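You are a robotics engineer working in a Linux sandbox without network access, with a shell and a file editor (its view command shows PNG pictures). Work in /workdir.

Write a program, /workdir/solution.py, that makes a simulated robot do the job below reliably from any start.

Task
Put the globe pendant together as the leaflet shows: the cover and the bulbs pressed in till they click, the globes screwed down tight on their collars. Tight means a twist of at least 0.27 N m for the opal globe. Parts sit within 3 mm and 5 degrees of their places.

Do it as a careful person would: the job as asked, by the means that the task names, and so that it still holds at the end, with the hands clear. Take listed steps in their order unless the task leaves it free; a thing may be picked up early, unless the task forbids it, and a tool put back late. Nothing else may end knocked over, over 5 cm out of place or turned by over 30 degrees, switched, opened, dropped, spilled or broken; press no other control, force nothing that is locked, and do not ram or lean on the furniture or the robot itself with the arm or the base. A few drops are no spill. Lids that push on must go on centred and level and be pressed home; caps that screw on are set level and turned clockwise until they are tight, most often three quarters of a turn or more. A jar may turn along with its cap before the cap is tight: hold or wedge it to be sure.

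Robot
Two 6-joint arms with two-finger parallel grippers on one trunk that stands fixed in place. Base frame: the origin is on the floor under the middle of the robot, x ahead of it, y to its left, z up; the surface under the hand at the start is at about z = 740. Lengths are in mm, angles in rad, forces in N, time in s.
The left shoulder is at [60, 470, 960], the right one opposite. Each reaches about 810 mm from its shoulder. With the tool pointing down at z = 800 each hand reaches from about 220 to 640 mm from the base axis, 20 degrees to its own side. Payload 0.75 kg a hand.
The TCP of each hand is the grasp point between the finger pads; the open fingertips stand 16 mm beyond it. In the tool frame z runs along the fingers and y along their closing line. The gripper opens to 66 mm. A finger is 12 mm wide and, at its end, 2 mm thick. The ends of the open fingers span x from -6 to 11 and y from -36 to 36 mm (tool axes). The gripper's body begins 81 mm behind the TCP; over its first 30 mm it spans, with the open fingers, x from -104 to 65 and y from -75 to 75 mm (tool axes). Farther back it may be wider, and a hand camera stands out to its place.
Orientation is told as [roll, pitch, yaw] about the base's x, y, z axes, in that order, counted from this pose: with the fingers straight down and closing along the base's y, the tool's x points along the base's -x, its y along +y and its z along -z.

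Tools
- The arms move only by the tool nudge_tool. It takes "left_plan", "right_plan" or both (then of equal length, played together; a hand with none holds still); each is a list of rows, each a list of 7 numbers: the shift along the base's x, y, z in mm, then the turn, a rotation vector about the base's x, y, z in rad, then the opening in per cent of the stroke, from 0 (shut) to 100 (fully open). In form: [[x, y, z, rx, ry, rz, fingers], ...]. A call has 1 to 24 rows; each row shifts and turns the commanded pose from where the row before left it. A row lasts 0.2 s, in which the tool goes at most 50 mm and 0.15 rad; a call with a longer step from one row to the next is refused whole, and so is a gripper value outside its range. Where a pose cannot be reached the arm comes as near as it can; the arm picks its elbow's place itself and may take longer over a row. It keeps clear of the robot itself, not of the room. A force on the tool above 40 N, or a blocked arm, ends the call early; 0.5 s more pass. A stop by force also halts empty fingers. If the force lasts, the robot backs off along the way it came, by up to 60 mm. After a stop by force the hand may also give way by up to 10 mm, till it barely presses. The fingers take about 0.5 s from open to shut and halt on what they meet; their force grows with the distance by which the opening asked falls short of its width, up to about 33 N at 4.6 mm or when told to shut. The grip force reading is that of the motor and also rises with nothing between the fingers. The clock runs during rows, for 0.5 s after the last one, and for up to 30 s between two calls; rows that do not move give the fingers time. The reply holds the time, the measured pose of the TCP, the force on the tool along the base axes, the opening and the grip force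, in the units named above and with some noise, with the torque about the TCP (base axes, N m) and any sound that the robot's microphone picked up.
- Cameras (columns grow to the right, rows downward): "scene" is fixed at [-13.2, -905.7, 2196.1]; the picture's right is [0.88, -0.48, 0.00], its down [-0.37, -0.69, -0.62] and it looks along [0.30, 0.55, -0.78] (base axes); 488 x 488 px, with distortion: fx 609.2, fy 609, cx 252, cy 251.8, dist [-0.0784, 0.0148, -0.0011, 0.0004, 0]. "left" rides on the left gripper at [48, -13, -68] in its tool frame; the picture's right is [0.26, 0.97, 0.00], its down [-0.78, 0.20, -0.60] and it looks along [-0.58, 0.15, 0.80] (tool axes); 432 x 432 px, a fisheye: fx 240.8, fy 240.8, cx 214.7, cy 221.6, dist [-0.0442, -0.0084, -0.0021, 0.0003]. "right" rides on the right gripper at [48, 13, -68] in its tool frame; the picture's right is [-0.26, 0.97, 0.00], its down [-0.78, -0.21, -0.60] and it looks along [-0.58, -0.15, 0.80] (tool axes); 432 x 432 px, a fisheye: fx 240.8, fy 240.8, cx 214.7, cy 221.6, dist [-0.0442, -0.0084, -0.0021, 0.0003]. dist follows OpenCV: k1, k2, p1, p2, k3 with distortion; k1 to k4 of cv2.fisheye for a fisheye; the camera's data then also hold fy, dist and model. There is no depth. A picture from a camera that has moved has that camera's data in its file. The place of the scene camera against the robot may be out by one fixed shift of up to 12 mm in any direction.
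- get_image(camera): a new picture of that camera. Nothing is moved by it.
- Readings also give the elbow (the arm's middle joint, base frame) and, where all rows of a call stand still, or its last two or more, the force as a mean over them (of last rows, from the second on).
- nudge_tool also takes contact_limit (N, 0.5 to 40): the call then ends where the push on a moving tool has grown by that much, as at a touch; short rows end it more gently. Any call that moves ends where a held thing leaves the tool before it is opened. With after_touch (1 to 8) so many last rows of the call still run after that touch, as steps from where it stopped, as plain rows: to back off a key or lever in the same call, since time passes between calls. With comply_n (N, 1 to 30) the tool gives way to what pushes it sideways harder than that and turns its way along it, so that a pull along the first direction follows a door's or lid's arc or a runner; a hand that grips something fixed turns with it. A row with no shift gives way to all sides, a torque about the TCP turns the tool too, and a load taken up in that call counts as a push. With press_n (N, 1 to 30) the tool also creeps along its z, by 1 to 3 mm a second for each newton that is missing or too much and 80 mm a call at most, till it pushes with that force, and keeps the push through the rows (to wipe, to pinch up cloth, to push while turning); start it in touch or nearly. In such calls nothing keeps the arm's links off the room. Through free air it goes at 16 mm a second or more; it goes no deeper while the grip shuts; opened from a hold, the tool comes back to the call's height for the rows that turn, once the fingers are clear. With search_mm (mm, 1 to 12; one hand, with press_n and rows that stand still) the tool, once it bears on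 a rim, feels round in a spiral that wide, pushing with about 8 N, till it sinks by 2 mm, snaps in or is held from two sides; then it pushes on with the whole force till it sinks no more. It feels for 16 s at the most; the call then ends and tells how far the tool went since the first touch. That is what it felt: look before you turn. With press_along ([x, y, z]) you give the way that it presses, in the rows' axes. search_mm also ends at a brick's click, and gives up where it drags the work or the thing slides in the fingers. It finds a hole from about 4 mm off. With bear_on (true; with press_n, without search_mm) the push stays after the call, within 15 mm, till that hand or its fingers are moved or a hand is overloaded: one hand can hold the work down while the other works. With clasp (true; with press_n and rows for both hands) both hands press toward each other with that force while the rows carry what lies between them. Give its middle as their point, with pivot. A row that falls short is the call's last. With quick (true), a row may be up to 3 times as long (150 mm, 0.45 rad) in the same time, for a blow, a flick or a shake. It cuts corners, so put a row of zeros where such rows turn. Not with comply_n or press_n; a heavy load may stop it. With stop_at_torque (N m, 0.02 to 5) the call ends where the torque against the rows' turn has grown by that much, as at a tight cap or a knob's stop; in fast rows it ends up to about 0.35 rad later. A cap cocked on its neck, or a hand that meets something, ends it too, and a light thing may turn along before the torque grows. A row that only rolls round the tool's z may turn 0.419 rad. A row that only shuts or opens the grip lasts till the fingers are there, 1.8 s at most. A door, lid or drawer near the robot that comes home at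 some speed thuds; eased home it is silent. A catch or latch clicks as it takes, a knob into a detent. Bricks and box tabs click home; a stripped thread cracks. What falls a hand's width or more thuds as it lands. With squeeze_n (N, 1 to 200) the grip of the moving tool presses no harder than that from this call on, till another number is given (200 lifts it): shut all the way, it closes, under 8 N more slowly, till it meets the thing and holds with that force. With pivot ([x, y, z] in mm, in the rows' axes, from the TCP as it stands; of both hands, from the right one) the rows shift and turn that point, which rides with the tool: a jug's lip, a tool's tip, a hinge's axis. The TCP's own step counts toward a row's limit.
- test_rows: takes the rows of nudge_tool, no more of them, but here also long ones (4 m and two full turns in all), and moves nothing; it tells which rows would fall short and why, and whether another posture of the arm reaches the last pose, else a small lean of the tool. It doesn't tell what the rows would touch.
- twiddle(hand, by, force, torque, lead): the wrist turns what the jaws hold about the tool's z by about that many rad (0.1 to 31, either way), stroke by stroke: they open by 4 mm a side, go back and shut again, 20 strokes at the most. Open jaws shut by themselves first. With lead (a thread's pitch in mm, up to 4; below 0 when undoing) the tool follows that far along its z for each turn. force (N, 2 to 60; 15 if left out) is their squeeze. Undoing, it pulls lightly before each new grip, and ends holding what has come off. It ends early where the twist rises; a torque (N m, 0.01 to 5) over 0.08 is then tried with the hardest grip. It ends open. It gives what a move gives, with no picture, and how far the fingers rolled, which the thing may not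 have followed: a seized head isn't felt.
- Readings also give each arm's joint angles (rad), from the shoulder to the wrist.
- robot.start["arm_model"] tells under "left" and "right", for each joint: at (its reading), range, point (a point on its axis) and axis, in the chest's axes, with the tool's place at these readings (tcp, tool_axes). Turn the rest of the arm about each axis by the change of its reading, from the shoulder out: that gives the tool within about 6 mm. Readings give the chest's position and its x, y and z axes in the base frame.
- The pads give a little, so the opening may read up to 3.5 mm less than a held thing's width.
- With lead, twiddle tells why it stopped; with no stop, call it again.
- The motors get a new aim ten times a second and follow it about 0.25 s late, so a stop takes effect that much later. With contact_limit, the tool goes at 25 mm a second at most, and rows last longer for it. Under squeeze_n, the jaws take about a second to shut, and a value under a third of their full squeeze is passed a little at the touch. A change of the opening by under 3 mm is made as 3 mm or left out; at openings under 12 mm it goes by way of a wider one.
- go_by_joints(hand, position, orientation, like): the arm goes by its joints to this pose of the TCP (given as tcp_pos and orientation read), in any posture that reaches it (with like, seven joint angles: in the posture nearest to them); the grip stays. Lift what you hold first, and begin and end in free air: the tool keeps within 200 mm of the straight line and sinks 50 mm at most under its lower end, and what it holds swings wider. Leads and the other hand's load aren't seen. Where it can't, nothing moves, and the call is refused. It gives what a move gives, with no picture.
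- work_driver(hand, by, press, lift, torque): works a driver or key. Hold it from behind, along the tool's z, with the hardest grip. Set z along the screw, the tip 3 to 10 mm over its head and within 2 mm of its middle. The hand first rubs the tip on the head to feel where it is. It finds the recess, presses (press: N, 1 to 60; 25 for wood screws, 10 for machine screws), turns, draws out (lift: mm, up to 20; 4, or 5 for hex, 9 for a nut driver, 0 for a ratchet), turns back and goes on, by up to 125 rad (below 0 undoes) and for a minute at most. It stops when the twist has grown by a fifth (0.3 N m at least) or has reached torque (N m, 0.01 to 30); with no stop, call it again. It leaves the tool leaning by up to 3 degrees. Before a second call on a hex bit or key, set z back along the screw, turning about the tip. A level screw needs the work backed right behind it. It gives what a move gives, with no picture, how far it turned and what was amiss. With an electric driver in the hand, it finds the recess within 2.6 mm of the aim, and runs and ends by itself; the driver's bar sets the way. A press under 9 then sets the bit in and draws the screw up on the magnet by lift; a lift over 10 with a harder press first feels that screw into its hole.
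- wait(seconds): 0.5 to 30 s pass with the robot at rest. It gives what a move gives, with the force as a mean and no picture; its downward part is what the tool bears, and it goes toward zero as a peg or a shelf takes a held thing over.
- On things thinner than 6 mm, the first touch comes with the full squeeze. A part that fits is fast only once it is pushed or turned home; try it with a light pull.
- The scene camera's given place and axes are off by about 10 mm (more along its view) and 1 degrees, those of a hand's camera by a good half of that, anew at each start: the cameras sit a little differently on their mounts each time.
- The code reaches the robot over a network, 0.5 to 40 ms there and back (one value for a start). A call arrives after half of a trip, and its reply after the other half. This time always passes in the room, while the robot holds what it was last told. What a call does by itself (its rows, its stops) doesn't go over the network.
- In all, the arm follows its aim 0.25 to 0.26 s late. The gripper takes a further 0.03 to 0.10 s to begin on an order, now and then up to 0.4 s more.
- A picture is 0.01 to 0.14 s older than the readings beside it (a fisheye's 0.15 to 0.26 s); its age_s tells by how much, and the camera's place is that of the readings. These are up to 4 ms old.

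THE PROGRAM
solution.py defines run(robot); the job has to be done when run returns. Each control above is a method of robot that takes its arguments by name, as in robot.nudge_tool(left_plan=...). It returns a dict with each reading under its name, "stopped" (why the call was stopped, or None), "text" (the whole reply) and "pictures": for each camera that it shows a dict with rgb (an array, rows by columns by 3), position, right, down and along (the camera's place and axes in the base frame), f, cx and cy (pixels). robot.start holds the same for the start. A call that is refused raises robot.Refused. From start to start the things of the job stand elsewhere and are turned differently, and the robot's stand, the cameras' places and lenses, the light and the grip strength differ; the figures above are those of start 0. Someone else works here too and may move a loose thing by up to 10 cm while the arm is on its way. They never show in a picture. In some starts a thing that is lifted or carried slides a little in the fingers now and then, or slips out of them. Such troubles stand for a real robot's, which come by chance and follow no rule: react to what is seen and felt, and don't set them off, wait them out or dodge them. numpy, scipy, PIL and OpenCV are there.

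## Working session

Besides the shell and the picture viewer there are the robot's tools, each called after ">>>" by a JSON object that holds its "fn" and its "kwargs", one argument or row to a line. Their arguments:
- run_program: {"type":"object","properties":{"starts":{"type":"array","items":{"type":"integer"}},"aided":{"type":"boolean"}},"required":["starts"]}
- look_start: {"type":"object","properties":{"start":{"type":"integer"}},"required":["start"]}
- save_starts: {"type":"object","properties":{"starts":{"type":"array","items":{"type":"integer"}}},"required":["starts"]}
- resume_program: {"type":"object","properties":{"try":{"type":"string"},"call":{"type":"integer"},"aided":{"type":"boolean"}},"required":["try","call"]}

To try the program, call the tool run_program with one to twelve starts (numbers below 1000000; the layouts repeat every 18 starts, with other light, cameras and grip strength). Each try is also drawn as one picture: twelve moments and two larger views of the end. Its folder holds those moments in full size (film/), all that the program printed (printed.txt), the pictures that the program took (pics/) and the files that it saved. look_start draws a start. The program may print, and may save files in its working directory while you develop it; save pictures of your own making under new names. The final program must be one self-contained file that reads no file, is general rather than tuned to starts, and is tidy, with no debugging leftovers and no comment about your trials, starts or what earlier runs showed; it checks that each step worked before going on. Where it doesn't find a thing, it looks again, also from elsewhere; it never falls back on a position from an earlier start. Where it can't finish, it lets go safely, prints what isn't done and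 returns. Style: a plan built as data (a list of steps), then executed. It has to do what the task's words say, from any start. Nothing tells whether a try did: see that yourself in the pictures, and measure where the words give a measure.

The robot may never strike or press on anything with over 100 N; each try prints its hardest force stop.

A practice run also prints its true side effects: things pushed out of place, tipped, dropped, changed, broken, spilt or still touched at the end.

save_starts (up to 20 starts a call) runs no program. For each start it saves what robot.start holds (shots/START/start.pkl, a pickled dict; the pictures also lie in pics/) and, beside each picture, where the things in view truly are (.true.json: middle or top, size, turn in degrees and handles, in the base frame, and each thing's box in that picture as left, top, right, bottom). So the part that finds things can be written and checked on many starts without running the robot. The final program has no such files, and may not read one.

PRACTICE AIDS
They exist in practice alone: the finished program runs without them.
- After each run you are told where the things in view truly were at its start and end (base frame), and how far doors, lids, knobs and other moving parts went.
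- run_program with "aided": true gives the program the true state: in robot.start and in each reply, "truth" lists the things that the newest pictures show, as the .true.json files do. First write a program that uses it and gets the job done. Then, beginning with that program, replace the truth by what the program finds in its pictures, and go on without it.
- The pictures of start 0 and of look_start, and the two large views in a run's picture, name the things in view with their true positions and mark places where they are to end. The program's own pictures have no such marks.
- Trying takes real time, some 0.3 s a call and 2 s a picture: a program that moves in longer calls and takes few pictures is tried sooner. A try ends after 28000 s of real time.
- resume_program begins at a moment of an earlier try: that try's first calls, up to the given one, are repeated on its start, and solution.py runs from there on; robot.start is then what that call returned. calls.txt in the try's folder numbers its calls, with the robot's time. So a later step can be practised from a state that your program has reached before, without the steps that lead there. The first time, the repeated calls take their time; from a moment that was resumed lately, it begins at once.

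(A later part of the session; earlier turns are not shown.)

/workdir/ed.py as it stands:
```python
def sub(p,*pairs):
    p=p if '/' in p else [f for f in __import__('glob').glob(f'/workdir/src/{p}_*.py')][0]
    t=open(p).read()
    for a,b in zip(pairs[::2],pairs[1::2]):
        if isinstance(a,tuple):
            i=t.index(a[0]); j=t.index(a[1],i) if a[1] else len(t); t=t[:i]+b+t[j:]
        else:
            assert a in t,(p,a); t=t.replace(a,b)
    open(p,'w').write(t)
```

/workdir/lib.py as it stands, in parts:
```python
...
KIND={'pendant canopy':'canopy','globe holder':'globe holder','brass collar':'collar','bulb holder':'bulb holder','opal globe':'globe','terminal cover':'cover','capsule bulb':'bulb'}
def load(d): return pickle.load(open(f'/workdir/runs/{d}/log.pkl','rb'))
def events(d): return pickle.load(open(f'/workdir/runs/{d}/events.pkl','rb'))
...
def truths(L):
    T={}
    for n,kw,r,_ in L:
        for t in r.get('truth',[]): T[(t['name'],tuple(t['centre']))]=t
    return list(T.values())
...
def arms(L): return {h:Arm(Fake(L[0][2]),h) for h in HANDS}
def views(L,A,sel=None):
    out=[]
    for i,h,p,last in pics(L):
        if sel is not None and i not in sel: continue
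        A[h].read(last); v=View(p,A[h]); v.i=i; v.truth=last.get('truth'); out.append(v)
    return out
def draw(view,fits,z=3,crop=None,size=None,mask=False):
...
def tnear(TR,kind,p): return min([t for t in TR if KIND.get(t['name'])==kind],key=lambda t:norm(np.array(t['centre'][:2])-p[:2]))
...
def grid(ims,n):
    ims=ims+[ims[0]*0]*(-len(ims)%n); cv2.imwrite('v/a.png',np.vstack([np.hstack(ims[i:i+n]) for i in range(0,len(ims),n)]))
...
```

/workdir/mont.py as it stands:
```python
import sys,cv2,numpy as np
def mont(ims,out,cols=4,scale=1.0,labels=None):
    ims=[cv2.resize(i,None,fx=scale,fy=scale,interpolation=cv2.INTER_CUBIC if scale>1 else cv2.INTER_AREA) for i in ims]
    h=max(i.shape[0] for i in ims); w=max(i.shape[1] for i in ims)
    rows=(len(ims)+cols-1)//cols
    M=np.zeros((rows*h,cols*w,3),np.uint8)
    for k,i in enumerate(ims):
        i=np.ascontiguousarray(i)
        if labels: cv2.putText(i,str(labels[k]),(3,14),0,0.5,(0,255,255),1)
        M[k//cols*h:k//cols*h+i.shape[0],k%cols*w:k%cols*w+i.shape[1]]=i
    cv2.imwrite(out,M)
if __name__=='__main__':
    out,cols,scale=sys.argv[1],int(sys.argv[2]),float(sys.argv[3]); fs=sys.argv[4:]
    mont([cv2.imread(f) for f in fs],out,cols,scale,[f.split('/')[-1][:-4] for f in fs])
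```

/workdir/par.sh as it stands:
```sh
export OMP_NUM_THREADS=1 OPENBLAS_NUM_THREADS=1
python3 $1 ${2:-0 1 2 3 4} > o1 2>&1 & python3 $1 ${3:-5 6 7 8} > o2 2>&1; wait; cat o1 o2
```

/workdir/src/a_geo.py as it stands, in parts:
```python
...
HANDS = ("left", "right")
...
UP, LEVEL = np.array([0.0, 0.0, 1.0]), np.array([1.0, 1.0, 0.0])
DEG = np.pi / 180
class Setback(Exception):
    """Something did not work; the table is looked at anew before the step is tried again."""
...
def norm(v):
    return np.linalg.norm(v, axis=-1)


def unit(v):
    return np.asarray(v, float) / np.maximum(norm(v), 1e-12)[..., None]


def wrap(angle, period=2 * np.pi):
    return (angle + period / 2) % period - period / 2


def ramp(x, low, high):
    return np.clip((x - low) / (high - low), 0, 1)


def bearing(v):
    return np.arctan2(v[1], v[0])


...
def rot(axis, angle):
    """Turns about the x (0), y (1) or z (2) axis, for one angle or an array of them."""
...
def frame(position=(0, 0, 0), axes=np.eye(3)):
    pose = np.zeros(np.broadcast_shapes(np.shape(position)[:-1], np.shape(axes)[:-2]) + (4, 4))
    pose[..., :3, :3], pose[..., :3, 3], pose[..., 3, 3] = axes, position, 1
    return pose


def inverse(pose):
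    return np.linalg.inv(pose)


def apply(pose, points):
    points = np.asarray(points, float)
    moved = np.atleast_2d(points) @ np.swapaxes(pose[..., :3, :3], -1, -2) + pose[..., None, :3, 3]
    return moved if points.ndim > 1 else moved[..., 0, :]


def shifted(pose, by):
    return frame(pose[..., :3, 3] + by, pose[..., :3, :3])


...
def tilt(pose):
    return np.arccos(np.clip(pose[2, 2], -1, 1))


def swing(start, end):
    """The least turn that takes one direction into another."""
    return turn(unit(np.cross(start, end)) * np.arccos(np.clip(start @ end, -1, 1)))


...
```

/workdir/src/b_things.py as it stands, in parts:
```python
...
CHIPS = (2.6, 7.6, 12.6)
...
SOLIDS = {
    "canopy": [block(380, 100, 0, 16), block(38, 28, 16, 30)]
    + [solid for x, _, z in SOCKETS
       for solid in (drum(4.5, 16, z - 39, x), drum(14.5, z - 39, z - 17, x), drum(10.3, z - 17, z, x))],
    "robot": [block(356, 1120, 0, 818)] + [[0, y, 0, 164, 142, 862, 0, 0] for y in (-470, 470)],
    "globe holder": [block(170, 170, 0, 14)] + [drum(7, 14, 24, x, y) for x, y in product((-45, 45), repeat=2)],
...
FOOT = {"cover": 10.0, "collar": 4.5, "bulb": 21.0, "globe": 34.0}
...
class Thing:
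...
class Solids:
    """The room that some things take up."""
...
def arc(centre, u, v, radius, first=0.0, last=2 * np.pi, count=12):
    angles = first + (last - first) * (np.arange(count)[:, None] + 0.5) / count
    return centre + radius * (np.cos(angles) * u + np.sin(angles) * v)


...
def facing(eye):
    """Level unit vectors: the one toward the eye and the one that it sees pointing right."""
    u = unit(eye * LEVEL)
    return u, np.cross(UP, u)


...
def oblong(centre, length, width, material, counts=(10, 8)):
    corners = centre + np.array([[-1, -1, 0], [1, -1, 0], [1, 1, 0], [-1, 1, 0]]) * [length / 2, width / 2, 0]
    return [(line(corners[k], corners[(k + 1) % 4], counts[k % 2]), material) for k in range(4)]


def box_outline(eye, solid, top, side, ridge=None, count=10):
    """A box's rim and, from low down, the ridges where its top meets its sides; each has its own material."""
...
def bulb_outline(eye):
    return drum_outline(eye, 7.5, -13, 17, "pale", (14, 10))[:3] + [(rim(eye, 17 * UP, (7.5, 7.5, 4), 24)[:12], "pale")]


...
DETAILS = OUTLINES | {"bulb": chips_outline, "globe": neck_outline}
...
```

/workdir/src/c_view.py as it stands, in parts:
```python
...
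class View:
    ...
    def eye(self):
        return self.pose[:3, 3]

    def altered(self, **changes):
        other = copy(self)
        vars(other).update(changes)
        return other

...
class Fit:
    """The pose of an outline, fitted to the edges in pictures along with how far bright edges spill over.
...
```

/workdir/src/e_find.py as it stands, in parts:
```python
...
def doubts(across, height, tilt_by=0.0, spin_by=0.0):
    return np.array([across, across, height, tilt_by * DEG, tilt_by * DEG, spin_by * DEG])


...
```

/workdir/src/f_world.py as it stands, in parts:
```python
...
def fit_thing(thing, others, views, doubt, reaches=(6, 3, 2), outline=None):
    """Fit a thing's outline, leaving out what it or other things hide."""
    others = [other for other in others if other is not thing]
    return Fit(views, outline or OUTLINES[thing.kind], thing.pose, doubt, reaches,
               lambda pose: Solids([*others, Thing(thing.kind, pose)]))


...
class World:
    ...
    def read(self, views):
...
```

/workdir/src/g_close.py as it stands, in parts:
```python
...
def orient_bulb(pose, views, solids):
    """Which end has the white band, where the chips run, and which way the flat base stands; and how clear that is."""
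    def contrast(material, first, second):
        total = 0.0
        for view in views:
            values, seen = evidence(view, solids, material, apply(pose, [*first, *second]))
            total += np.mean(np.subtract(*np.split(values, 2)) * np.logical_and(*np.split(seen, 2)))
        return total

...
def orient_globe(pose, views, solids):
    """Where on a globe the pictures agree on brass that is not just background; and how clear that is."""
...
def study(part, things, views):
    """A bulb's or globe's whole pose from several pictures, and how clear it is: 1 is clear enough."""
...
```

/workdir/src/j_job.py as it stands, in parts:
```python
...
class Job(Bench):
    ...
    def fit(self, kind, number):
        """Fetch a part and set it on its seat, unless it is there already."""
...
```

View /workdir/v/a.png

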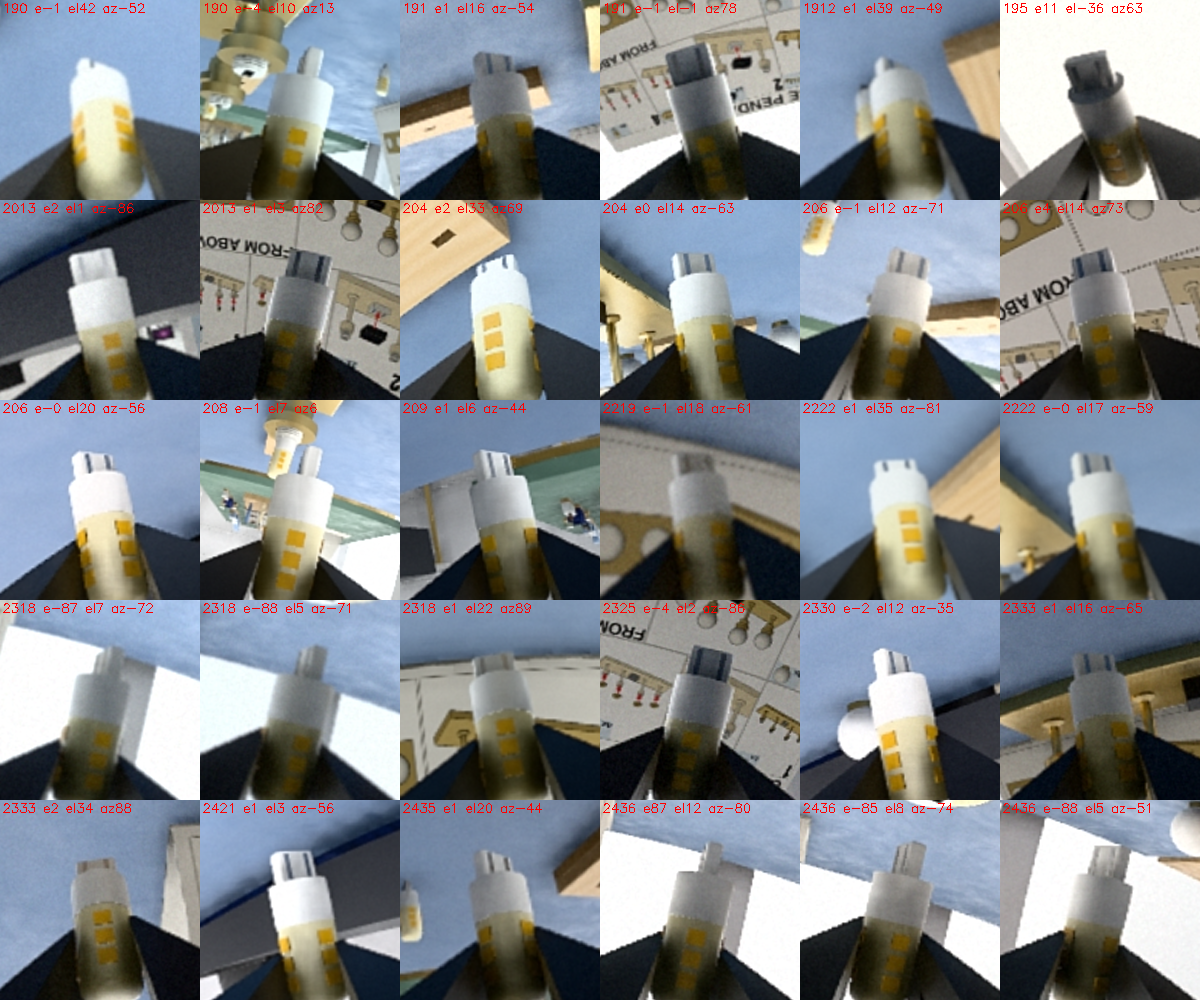

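```bash
cd /workdir && cat > tcache3.py <<'EOF'
from lib import *
import re
out=[]
for d in sorted(glob.glob('runs/019_start*')+glob.glob('runs/02*_start*')):
    r=d[5:]
    if not os.path.exists(d+'/events.pkl'): continue
    N=open(d+'/notes.txt').read().split('\n'); L=load(r); E=events(r); groups=[]; cur=None
    for l in N:
        m=re.match(r'(\d+) inspect (\w+) \[(.*?)\] t(\S+) y(\S+) (\S+) TRUE \[(.*?)\] y(\S+) t(\S+)',l)
        if m:
            j=int(m[1])-1; p=np.array(m[3].split(),float)
            if not(cur and cur['kind']==m[2] and norm(cur['p']-p)<12 and j-cur['js'][-1]<16): cur=dict(run=r,kind=m[2],js=[]); groups.append(cur)
            cur.update(p=p,t=float(m[4]),y=float(m[5]),clear=float(m[6]),ty=float(m[8]),tt=float(m[9])); cur['js'].append(j)
    for g in groups:
        w=[e for e in E if e[0]=='world' and e[1]<=g['js'][0]][-1]; g['w']=w
        cs=[e for e in E if e[0]=='canopy' and w[1]<e[1]<=g['js'][0]]; g['c']=cs[-1] if cs else None
        g['L']=[('start',{},dict(L[0][2],pictures={h:dict(rgb=L[0][2]['pictures'][h]['rgb'][::4,::4]) for h in HANDS}),0)]+[L[k] for j in g['js'] for k in (j-1,j)]
        g['truth']=truths(L[g['js'][0]-3:g['js'][-1]+1])
        # the held pose and truth after the next pick
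        hs=[e for e in E if e[0]=='held' and e[2]==g['kind'] and 0<e[1]-g['js'][-1]<45]
        gr=[int(l.split()[0])-1 for l in N if ' gripped ' in l and 0<int(l.split()[0])-g['js'][-1]<40]
        if hs and gr: g['held']=(L[gr[0]],[(e[4],L[e[1]-1],L[e[1]][1]['camera']) for e in hs])
    out+=groups
pickle.dump(out,open('insp.pkl','wb')); print(len(out))
EOF
python3 tcache3.py; cat >> lib.py <<'EOF'
def insp(g):
    A=arms(g['L'])
    for a,e in zip(A.values(),g['w'][2]): a.errors=e
    V=views(g['L'],A); TH=[Thing(*t) for t in g['w'][3]]
    if g['c']: TH[0]=Thing('canopy',frame([*g['c'][3][:2,3],740],rot(2,bearing(g['c'][3][:,0]))))
    off=(TH[0].place-tnear(g['truth'],'canopy',TH[0].place)['centre'])*LEVEL if any('canopy' in t['name'] for t in g['truth']) else 0
    old=min([t for t in TH if t.kind==g['kind']],key=lambda t:norm(t.place-g['p']))
    part=Thing(g['kind'],frame(g['p'],old.pose[:3,:3] if norm(old.place-g['p'])<14 else np.eye(3)))
    TH=[t for t in TH if t.kind not in FOOT]+[Thing(KIND[t['name']],frame(np.add(t['centre'],off))) for t in g['truth'] if KIND.get(t['name']) in FOOT and norm(np.add(t['centre'],off)-g['p'])>14]
    T=None
    if 'held' in g:
        grip,hs=g['held']; a=A[hs[0][2]]; a.read(grip[2]); P0=a.pose
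        for pose,e,_ in hs:
            a.read(e[2]); P=a.pose@pose; ts=[t for t in e[2].get('truth') or [] if KIND.get(t['name'])==g['kind'] and norm(P[:3,3]-t['centre'])<15 and t['tilt']<15]
            if ts and norm((P0@pose)[:3,3]-g['p'])<8:
                k=round(wrap(ts[0]['yaw']*DEG-bearing(P[:,0]),np.pi)/(np.pi/2)); T=P0@pose@frame(axes=rot(2,k*np.pi/2)); break
    if g['tt']<5: T=frame(g['p'],rot(2,g['ty']*DEG))
    return V,part,TH,T,norm(old.place-g['p'])<14
EOF
cat > t.py <<'EOF'
from lib import *
ims=[]
for g in pickle.load(open('insp.pkl','rb')):
    if g['kind']!='bulb' or g['tt']<45: continue
    V,part,TH,T,ok=insp(g)
    if not ok or T is None: continue
    pose,cl=study(part,TH,V); right=abs(pose[:3,0]@T[:3,0])>.7; f=study.fit
    print(g['run'],g['js'],'right' if right else 'WRONG','%.2f'%cl,'x.z %.2f'%abs(T[2,0]))
    if not right or len(ims)<4: ims+=([draw(v,[f],5,8,240) for v in f.views]+[np.zeros((240,240,3),np.uint8)]*4)[:4]
grid(ims,4)
EOF
python3 t.py
```

```text
243
019_start0 [632, 641, 652, 661] right 0.97 x.z 1.00
019_start1 [2150, 2158] right 1.52 x.z 0.01
020_start10 [680, 688] right 0.52 x.z 0.44
020_start13 [903, 915, 923] right 0.76 x.z 0.08
020_start6 [486, 495, 503] right 1.93 x.z 0.14
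023_start18 [454, 464, 476, 486] right 1.09 x.z 0.98
023_start18 [1070, 1080, 1092, 1102] right 0.95 x.z 1.00
023_start18 [1213, 1225] right 0.90 x.z 0.09
023_start18 [1550, 1562] right 1.09 x.z 0.01
024_start21 [678, 689] right 1.22 x.z 0.42
024_start36 [456, 468, 478, 489] right 0.71 x.z 0.99
024_start36 [665, 674] WRONG 0.85 x.z 0.96
024_start36 [848, 856] right 2.15 x.z 0.16
```

View /workdir/v/a.png

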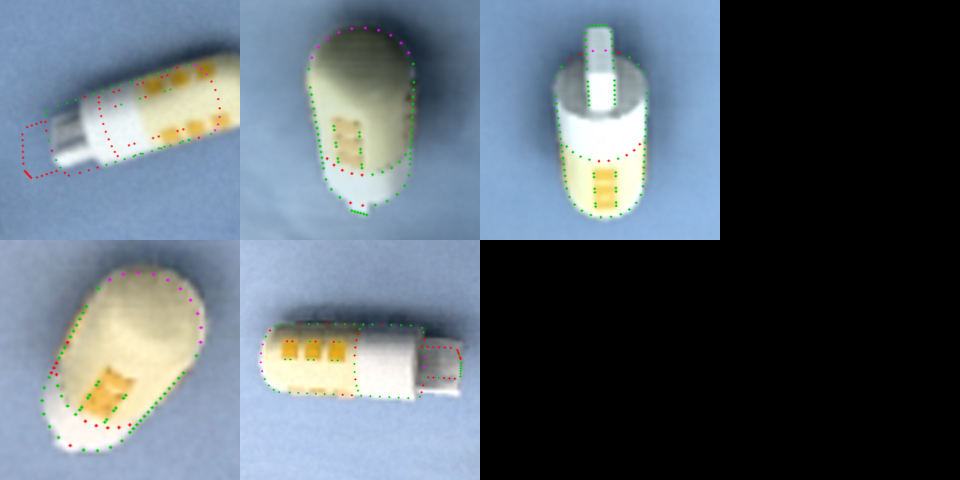

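```bash
cd /workdir && cat > tbo.py <<'EOF'
from lib import *
G=[g for g in pickle.load(open('insp.pkl','rb')) if g['kind']=='bulb'][int(sys.argv[1])::2]; R=[]
for g in G:
    V,part,TH,T,ok=insp(g)
    if T is None or (not ok and g['tt']>5): continue
    if g['tt']<5: part.pose=frame(part.place)
    for n in range(1,len(V)+1):
        try: pose,cl=study(part,TH,V[:n])
        except Setback: continue
        part=Thing('bulb',pose if tilt(pose)>7*DEG else frame(pose[:3,3],swing(pose[:3,2],UP)@pose[:3,:3]))
        R.append((g['run'],g['js'][n-1],n,g['tt']>45,np.arccos(min(abs(pose[:3,0]@T[:3,0]),1))/DEG,np.arccos(min(pose[:3,2]@T[:3,2],1))/DEG,float(cl),getattr(orient_bulb,'ev',None),study.fit.support))
pickle.dump(R,open(f'bo{sys.argv[1]}.pkl','wb'))
EOF
cat > tbo2.py <<'EOF'
import pickle,numpy as np
R=pickle.load(open('bo0.pkl','rb'))+pickle.load(open('bo1.pkl','rb'))
for ly in (0,1):
  for nm,sel in (('1',lambda n:n==1),('2+',lambda n:n>1)):
    r=[x for x in R if x[3]==ly and sel(x[2])]; ok=[x for x in r if x[4]<30 and x[5]<30]
    print('lying' if ly else 'up',nm,len(r),'right: clear pct',np.percentile([x[6] for x in ok],[5,25,50]).round(1),'spin err',np.percentile([x[4] for x in ok],[50,95]).round(1),'axis',np.percentile([x[5] for x in ok],[50,95]).round(1),'supp %.2f'%np.mean([x[8] for x in r]),'WRONG',[(x[0][1:3]+x[0][9:],x[1],round(x[6],1),int(x[5])) for x in r if x not in ok][:14])
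EOF
sh par.sh tbo.py 0 1; python3 tbo2.py
```

```text
up 1 110 right: clear pct [0.1 0.2 0.7] spin err [1.8 7.5] axis [1.1 3. ] supp 0.82 WRONG [('195', 512, 0.0, 1), ('2114', 538, 0.5, 1), ('2223', 518, 0.5, 0), ('2234', 517, 0.1, 7), ('2421', 526, 0.2, 1), ('2432', 392, 0.1, 6), ('2436', 970, 0.2, 8), ('190', 787, 0.2, 5), ('191', 986, 0.2, 6), ('2013', 726, 0.2, 6), ('208', 474, 0.2, 6), ('2318', 682, 0.3, 7), ('2436', 1051, 0.7, 7)]
up 2+ 163 right: clear pct [0.2 0.8 1.3] spin err [1.  2.9] axis [0.6 1.7] supp 0.80 WRONG [('213', 480, 0.0, 3), ('2219', 652, 0.0, 1), ('2223', 528, 0.1, 1), ('2421', 535, 0.3, 1), ('2318', 376, 0.3, 2), ('2318', 385, 0.1, 0), ('2318', 691, 0.4, 3)]
lying 1 11 right: clear pct [0.1 0.4 0.5] spin err [ 1.7 11.1] axis [1.6 8.4] supp 0.76 WRONG [('2436', 848, 0.3, 179), ('2436', 665, 0.3, 173)]
lying 2+ 23 right: clear pct [0.3 0.7 1.1] spin err [1.1 5.7] axis [1.3 7.9] supp 0.76 WRONG [('2318', 464, 0.2, 4), ('2318', 476, 0.5, 4), ('2318', 486, 0.2, 4), ('2436', 468, 0.6, 8), ('2436', 478, 0.3, 8), ('190', 641, 0.0, 1), ('190', 652, 1.0, 1), ('2436', 674, 1.1, 5)]
```

```bash
cd /workdir && cp src/g_close.py /tmp/g_old.py && cat > /tmp/e8.py <<'EOF'
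from ed import sub
sub('b', ('def chips_outline(eye):', 'def beside_globe'), '''def base_outline(eye):
    """What a bulb's body does not hide of its flat base."""
    curves = []
    for curve, material in box_outline(eye, SOLIDS["bulb"][0], "plain", "plain", count=6):
        rays = eye - curve
        shown = (norm((curve + rays * (-13 - curve[:, 2:]) / rays[:, 2:])[:, :2]) > 8.5) | (eye[2] < -13)
        if (shown := shown & (curve[:, 2] < -13.5)).sum() > 1:
            curves.append((curve[shown], material))
    return curves


def chips_outline(eye):
    """A bulb with the edge of its white band, those of its chips that face the eye, and its base."""
    curves = bulb_outline(eye) + [(arc(-1.3 * UP, *facing(eye), 7.5, -1.1, 1.1, 10), "warm")]
    for out, z in product(rot(2, np.arange(4) * np.pi / 2)[:, 0], CHIPS):
        if out @ unit(eye - 7.7 * out) > 0.35:
            chip = frame(7.7 * out + z * UP, np.column_stack([np.cross(UP, out), UP, out]))
            curves += [(apply(chip, curve), material) for curve, material in oblong(0, 3.8, 3.5, "warm", (2, 2))[1::2]]
    return curves + base_outline(eye)


''')
sub('g', '''    lead = contrast("plain", ends, ends[:, [1, 0, 2]])
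    return pose @ frame(axes=rot(2, (lead < 0) * np.pi / 2)), abs(lead) / 0.5
''', '''    lead = 2 * contrast("plain", ends, ends[:, [1, 0, 2]])
    choices = pose @ frame(axes=rot(2, [0, np.pi / 2]))
    orient_bulb.ev = [lead]  # dev
    for view, (choice, sign) in product(views, zip(choices, (1, -1))):
        if base_outline(apply(inverse(choice), view.eye)):
            fit = Fit([view], base_outline, choice, doubts(0.1, 0.1), (2,), lambda _: solids)
            lead += sign * fit.hits * ramp(fit.support, 0.2, 0.9) / 10
    orient_bulb.ev += [lead - orient_bulb.ev[0]]  # dev
    return choices[int(lead < 0)], abs(lead)
''', ('def study(', None), '''def aligned(part, others, views, doubt, outline):
    """The pictures that show a part, shifted so that they agree on its place, and its pose by them all."""
    slides = np.outer((0, -7, 7) if part.kind == "bulb" and tilt(part.pose) > 45 * DEG else 0, part.axis)
    fits = [(view, max((fit_thing(Thing(part.kind, shifted(part.pose, slide)), others, [view], doubt, (8, 5, 3, 2),
                                  outline) for slide in slides), key=lambda fit: fit.sure)) for view in views]
    fits = [(view, fit) for view, fit in fits if fit.sure > 0.3]
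    if not fits:
        raise Setback(f"a {part.kind} is no longer where it was")
    place = np.average([fit.place for _, fit in fits], 0, [norm(view.eye - fit.place) ** -3 for view, fit in fits])
    views = [view.altered(pose=shifted(view.pose, place - fit.place)) for view, fit in fits]
    guess = Thing(part.kind, frame(place, part.pose[:3, :3]))
    return views, fit_thing(guess, others, views, doubt, outline=outline).pose


def study(part, things, views):
    """A bulb's or globe's whole pose from several pictures, and how clear it is: 1 is clear enough."""
    others = [thing for thing in things if thing is not part]
    if part.kind == "globe":
        views, pose = aligned(part, others, views, doubts(4, 3), globe_outline)
        pose, clearness = orient_globe(pose, views, Solids(others))
    else:
        pose, lenient = part.pose, [view.altered(leniency=1.0) for view in views]
        for doubt, outline in (doubts(4, 2, 3, 10), bulb_outline), (doubts(2, 1, 1, 3), chips_outline):
            views, pose = aligned(Thing("bulb", pose), others, lenient, doubt, outline)
            pose, clearness = orient_bulb(pose, views, Solids(others))
    fit = fit_thing(Thing(part.kind, pose), others, views, doubts(2, 2, 6, 6), (4, 3, 2), DETAILS[part.kind])
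    study.fit = fit  # dev
    return fit.pose, clearness
''')
EOF
PYTHONPATH=. python3 /tmp/e8.py; cat >> tbo2.py <<'EOF'
for ly in (0,1):
    r=[x for x in R if x[3]==ly and x[7] and x[5]<30]; E=np.array([np.array(x[7])*np.sign(sum(x[7]))*(1 if x[4]<45 else -1) for x in r])
    print('plain',np.percentile(E[:,0],[0,2,5,10,25,50,75]).round(1),'edge',np.percentile(E[:,1],[0,2,5,10,25,50,75]).round(1))
EOF
sh par.sh tbo.py 0 1; python3 tbo2.py
```

```text
up 1 110 right: clear pct [0.6 1.2 1.7] spin err [1.8 7.2] axis [1.2 3. ] supp 0.83 WRONG [('213', 471, 0.4, 2), ('2223', 518, 0.4, 0), ('2234', 672, 0.8, 2), ('190', 787, 0.3, 5), ('2013', 726, 0.7, 6), ('2318', 682, 0.2, 7)]
up 2+ 163 right: clear pct [1.4 2.7 3.6] spin err [0.8 2.7] axis [0.7 1.6] supp 0.81 WRONG [('213', 480, 0.7, 3), ('2223', 528, 0.1, 1), ('2013', 735, 0.2, 2), ('2318', 691, 0.2, 3)]
lying 1 13 right: clear pct [1.5 2.  2.3] spin err [ 2.5 10.3] axis [1.8 8.2] supp 0.76 WRONG [('2436', 848, 0.0, 179), ('2436', 665, 0.2, 175)]
lying 2+ 23 right: clear pct [1.2 3.3 3.9] spin err [1.9 9.4] axis [1.5 8.4] supp 0.81 WRONG []
plain [-0.8 -0.3 -0.2  0.1  0.4  1.   1.6] edge [-1.1 -0.3  0.   0.3  0.9  1.5  2.2]
plain [-0.8 -0.6 -0.5 -0.1  0.3  0.7  1.1] edge [0.8 1.  1.2 1.3 1.8 2.9 3.8]
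```

```bash
cd /workdir && ls && wc -l src/*.py && cat build.py && cat src/z_dev.py
```

```text
bo0.pkl
bo1.pkl
body.pkl
build.py
cal.pkl
ed.py
exp
fr.py
held.pkl
insp.pkl
lib.py
mont.py
mounts.pkl
o1
o2
obs.pkl
par.sh
pics
runs
shots
solution.py
src
src_bak1
src_bak2
src_bak3
src_bak4
src_old
start0
sv
t.py
t0.py
t1.py
t10.py
t11.py
t12.py
t2.py
t2_.py
t3.py
t4.py
t5.py
t6.py
t7.py
t8.py
t9.py
ta.py
tb.py
tbo.py
tbo2.py
tc.py
tcache.py
tcache2.py
tcache3.py
tcv.py
th.py
th2.py
th3.py
th4.py
ti.py
tj.py
tk.py
tm.py
tmem.py
tn.sh
tn2.sh
tp.py
tq.py
trace.py
trace2.py
truth.pkl
ts.py
tt.py
tu.py
tw.py
v
   177 src/a_geo.py
   260 src/b_things.py
   156 src/c_view.py
   200 src/d_arm.py
   129 src/e_find.py
   225 src/f_world.py
    89 src/g_close.py
   303 src/h_plan.py
   212 src/i_bench.py
   377 src/j_job.py
    68 src/z_dev.py
  2196 total
import sys,glob,os
args=sys.argv[1:]
final='final' in args
if final or not args or args[0]=='all':
    extra=[a for a in args if a not in('final','all')]
    args=[os.path.basename(f)[:-3] for f in sorted(glob.glob('src/[a-y]_*.py'))]+extra+([] if final else ['z_dev'])
out=''
for f in args:
    t=open(f if '/' in f else f'src/{f}.py').read()
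    if final: t='\n'.join(l for l in t.split('\n') if not l.endswith('# dev'))
    out+=('\n\n' if out else '')+t.strip('\n')+'\n'
open('solution.py','w').write(out)
compile(out,'solution.py','exec')


# ---- development recorder (not in the final program)
import pickle as _pickle, time as _time, traceback as _tb
_inner_run = run
EVENTS = []
np.set_printoptions(precision=1, suppress=True, linewidth=200)
_KIND = {'pendant canopy': 'canopy', 'brass collar': 'collar', 'opal globe': 'globe', 'terminal cover': 'cover', 'capsule bulb': 'bulb'}
_NOTES = []
_LIMIT = 6


def note(*a):
    _NOTES.append("%d " % len(REC.log) + " ".join("%.2f" % x if isinstance(x, float) else str(x) for x in a))
    if a[0] == "SETBACK" and sum("SETBACK" in n for n in _NOTES) >= _LIMIT:
        raise SystemError(str(a[1]))


def mark(*a):
    EVENTS.append((a[0], len(REC.log) - 1, *[np.copy(x) if isinstance(x, np.ndarray) else x for x in a[1:]]))


def true(kind, place):
    for e in REC.log[::-1][:6]:
        ts = [t for t in e[2].get("truth") or [] if _KIND.get(t["name"]) == kind]
        if ts:
            t = min(ts, key=lambda t: norm(np.subtract(t["centre"], place)))
            return "TRUE %s y%.0f t%.0f" % (np.subtract(t["centre"], place) + 2 * UP * (kind == "globe"), t["yaw"], t["tilt"])
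    return ""


class _Rec:
    def __init__(self, robot):
        self._r = robot; self.start = robot.start; self.Refused = robot.Refused
        self.log = [("start", {}, robot.start, 0)]

    def __getattr__(self, name):
        f = getattr(self._r, name)
        def call(**kw):
            t = _time.time()
            try:
                r = f(**kw)
            except self.Refused as e:
                self.log.append((name, kw, {"refused": str(e)}, _time.time() - t)); raise
            self.log.append((name, kw, r, _time.time() - t))
            return r
        return call


def run(robot):
    global REC
    REC = _Rec(robot)
    t, c = _time.time(), _time.process_time()
    try:
        _inner_run(REC)
    except SystemError as e:
        print("DEV STOP", e, [n for n in _NOTES if "STEP" in n][-1])
    except Exception:
        print(_tb.format_exc())
    finally:
        with open("log.pkl", "wb") as f:
            _pickle.dump(REC.log, f)
        with open("events.pkl", "wb") as f:
            _pickle.dump(EVENTS, f)
        with open("notes.txt", "w") as f:
            f.write("\n".join(_NOTES) + "\n")
        n = sum(e[0] == "get_image" for e in REC.log)
        print("real %.0f s, cpu %.0f s, %d calls, %d pics (%.0f s)" % (_time.time() - t, _time.process_time() - c, len(REC.log) - 1, n, sum(e[3] for e in REC.log if e[0] == "get_image")))
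```

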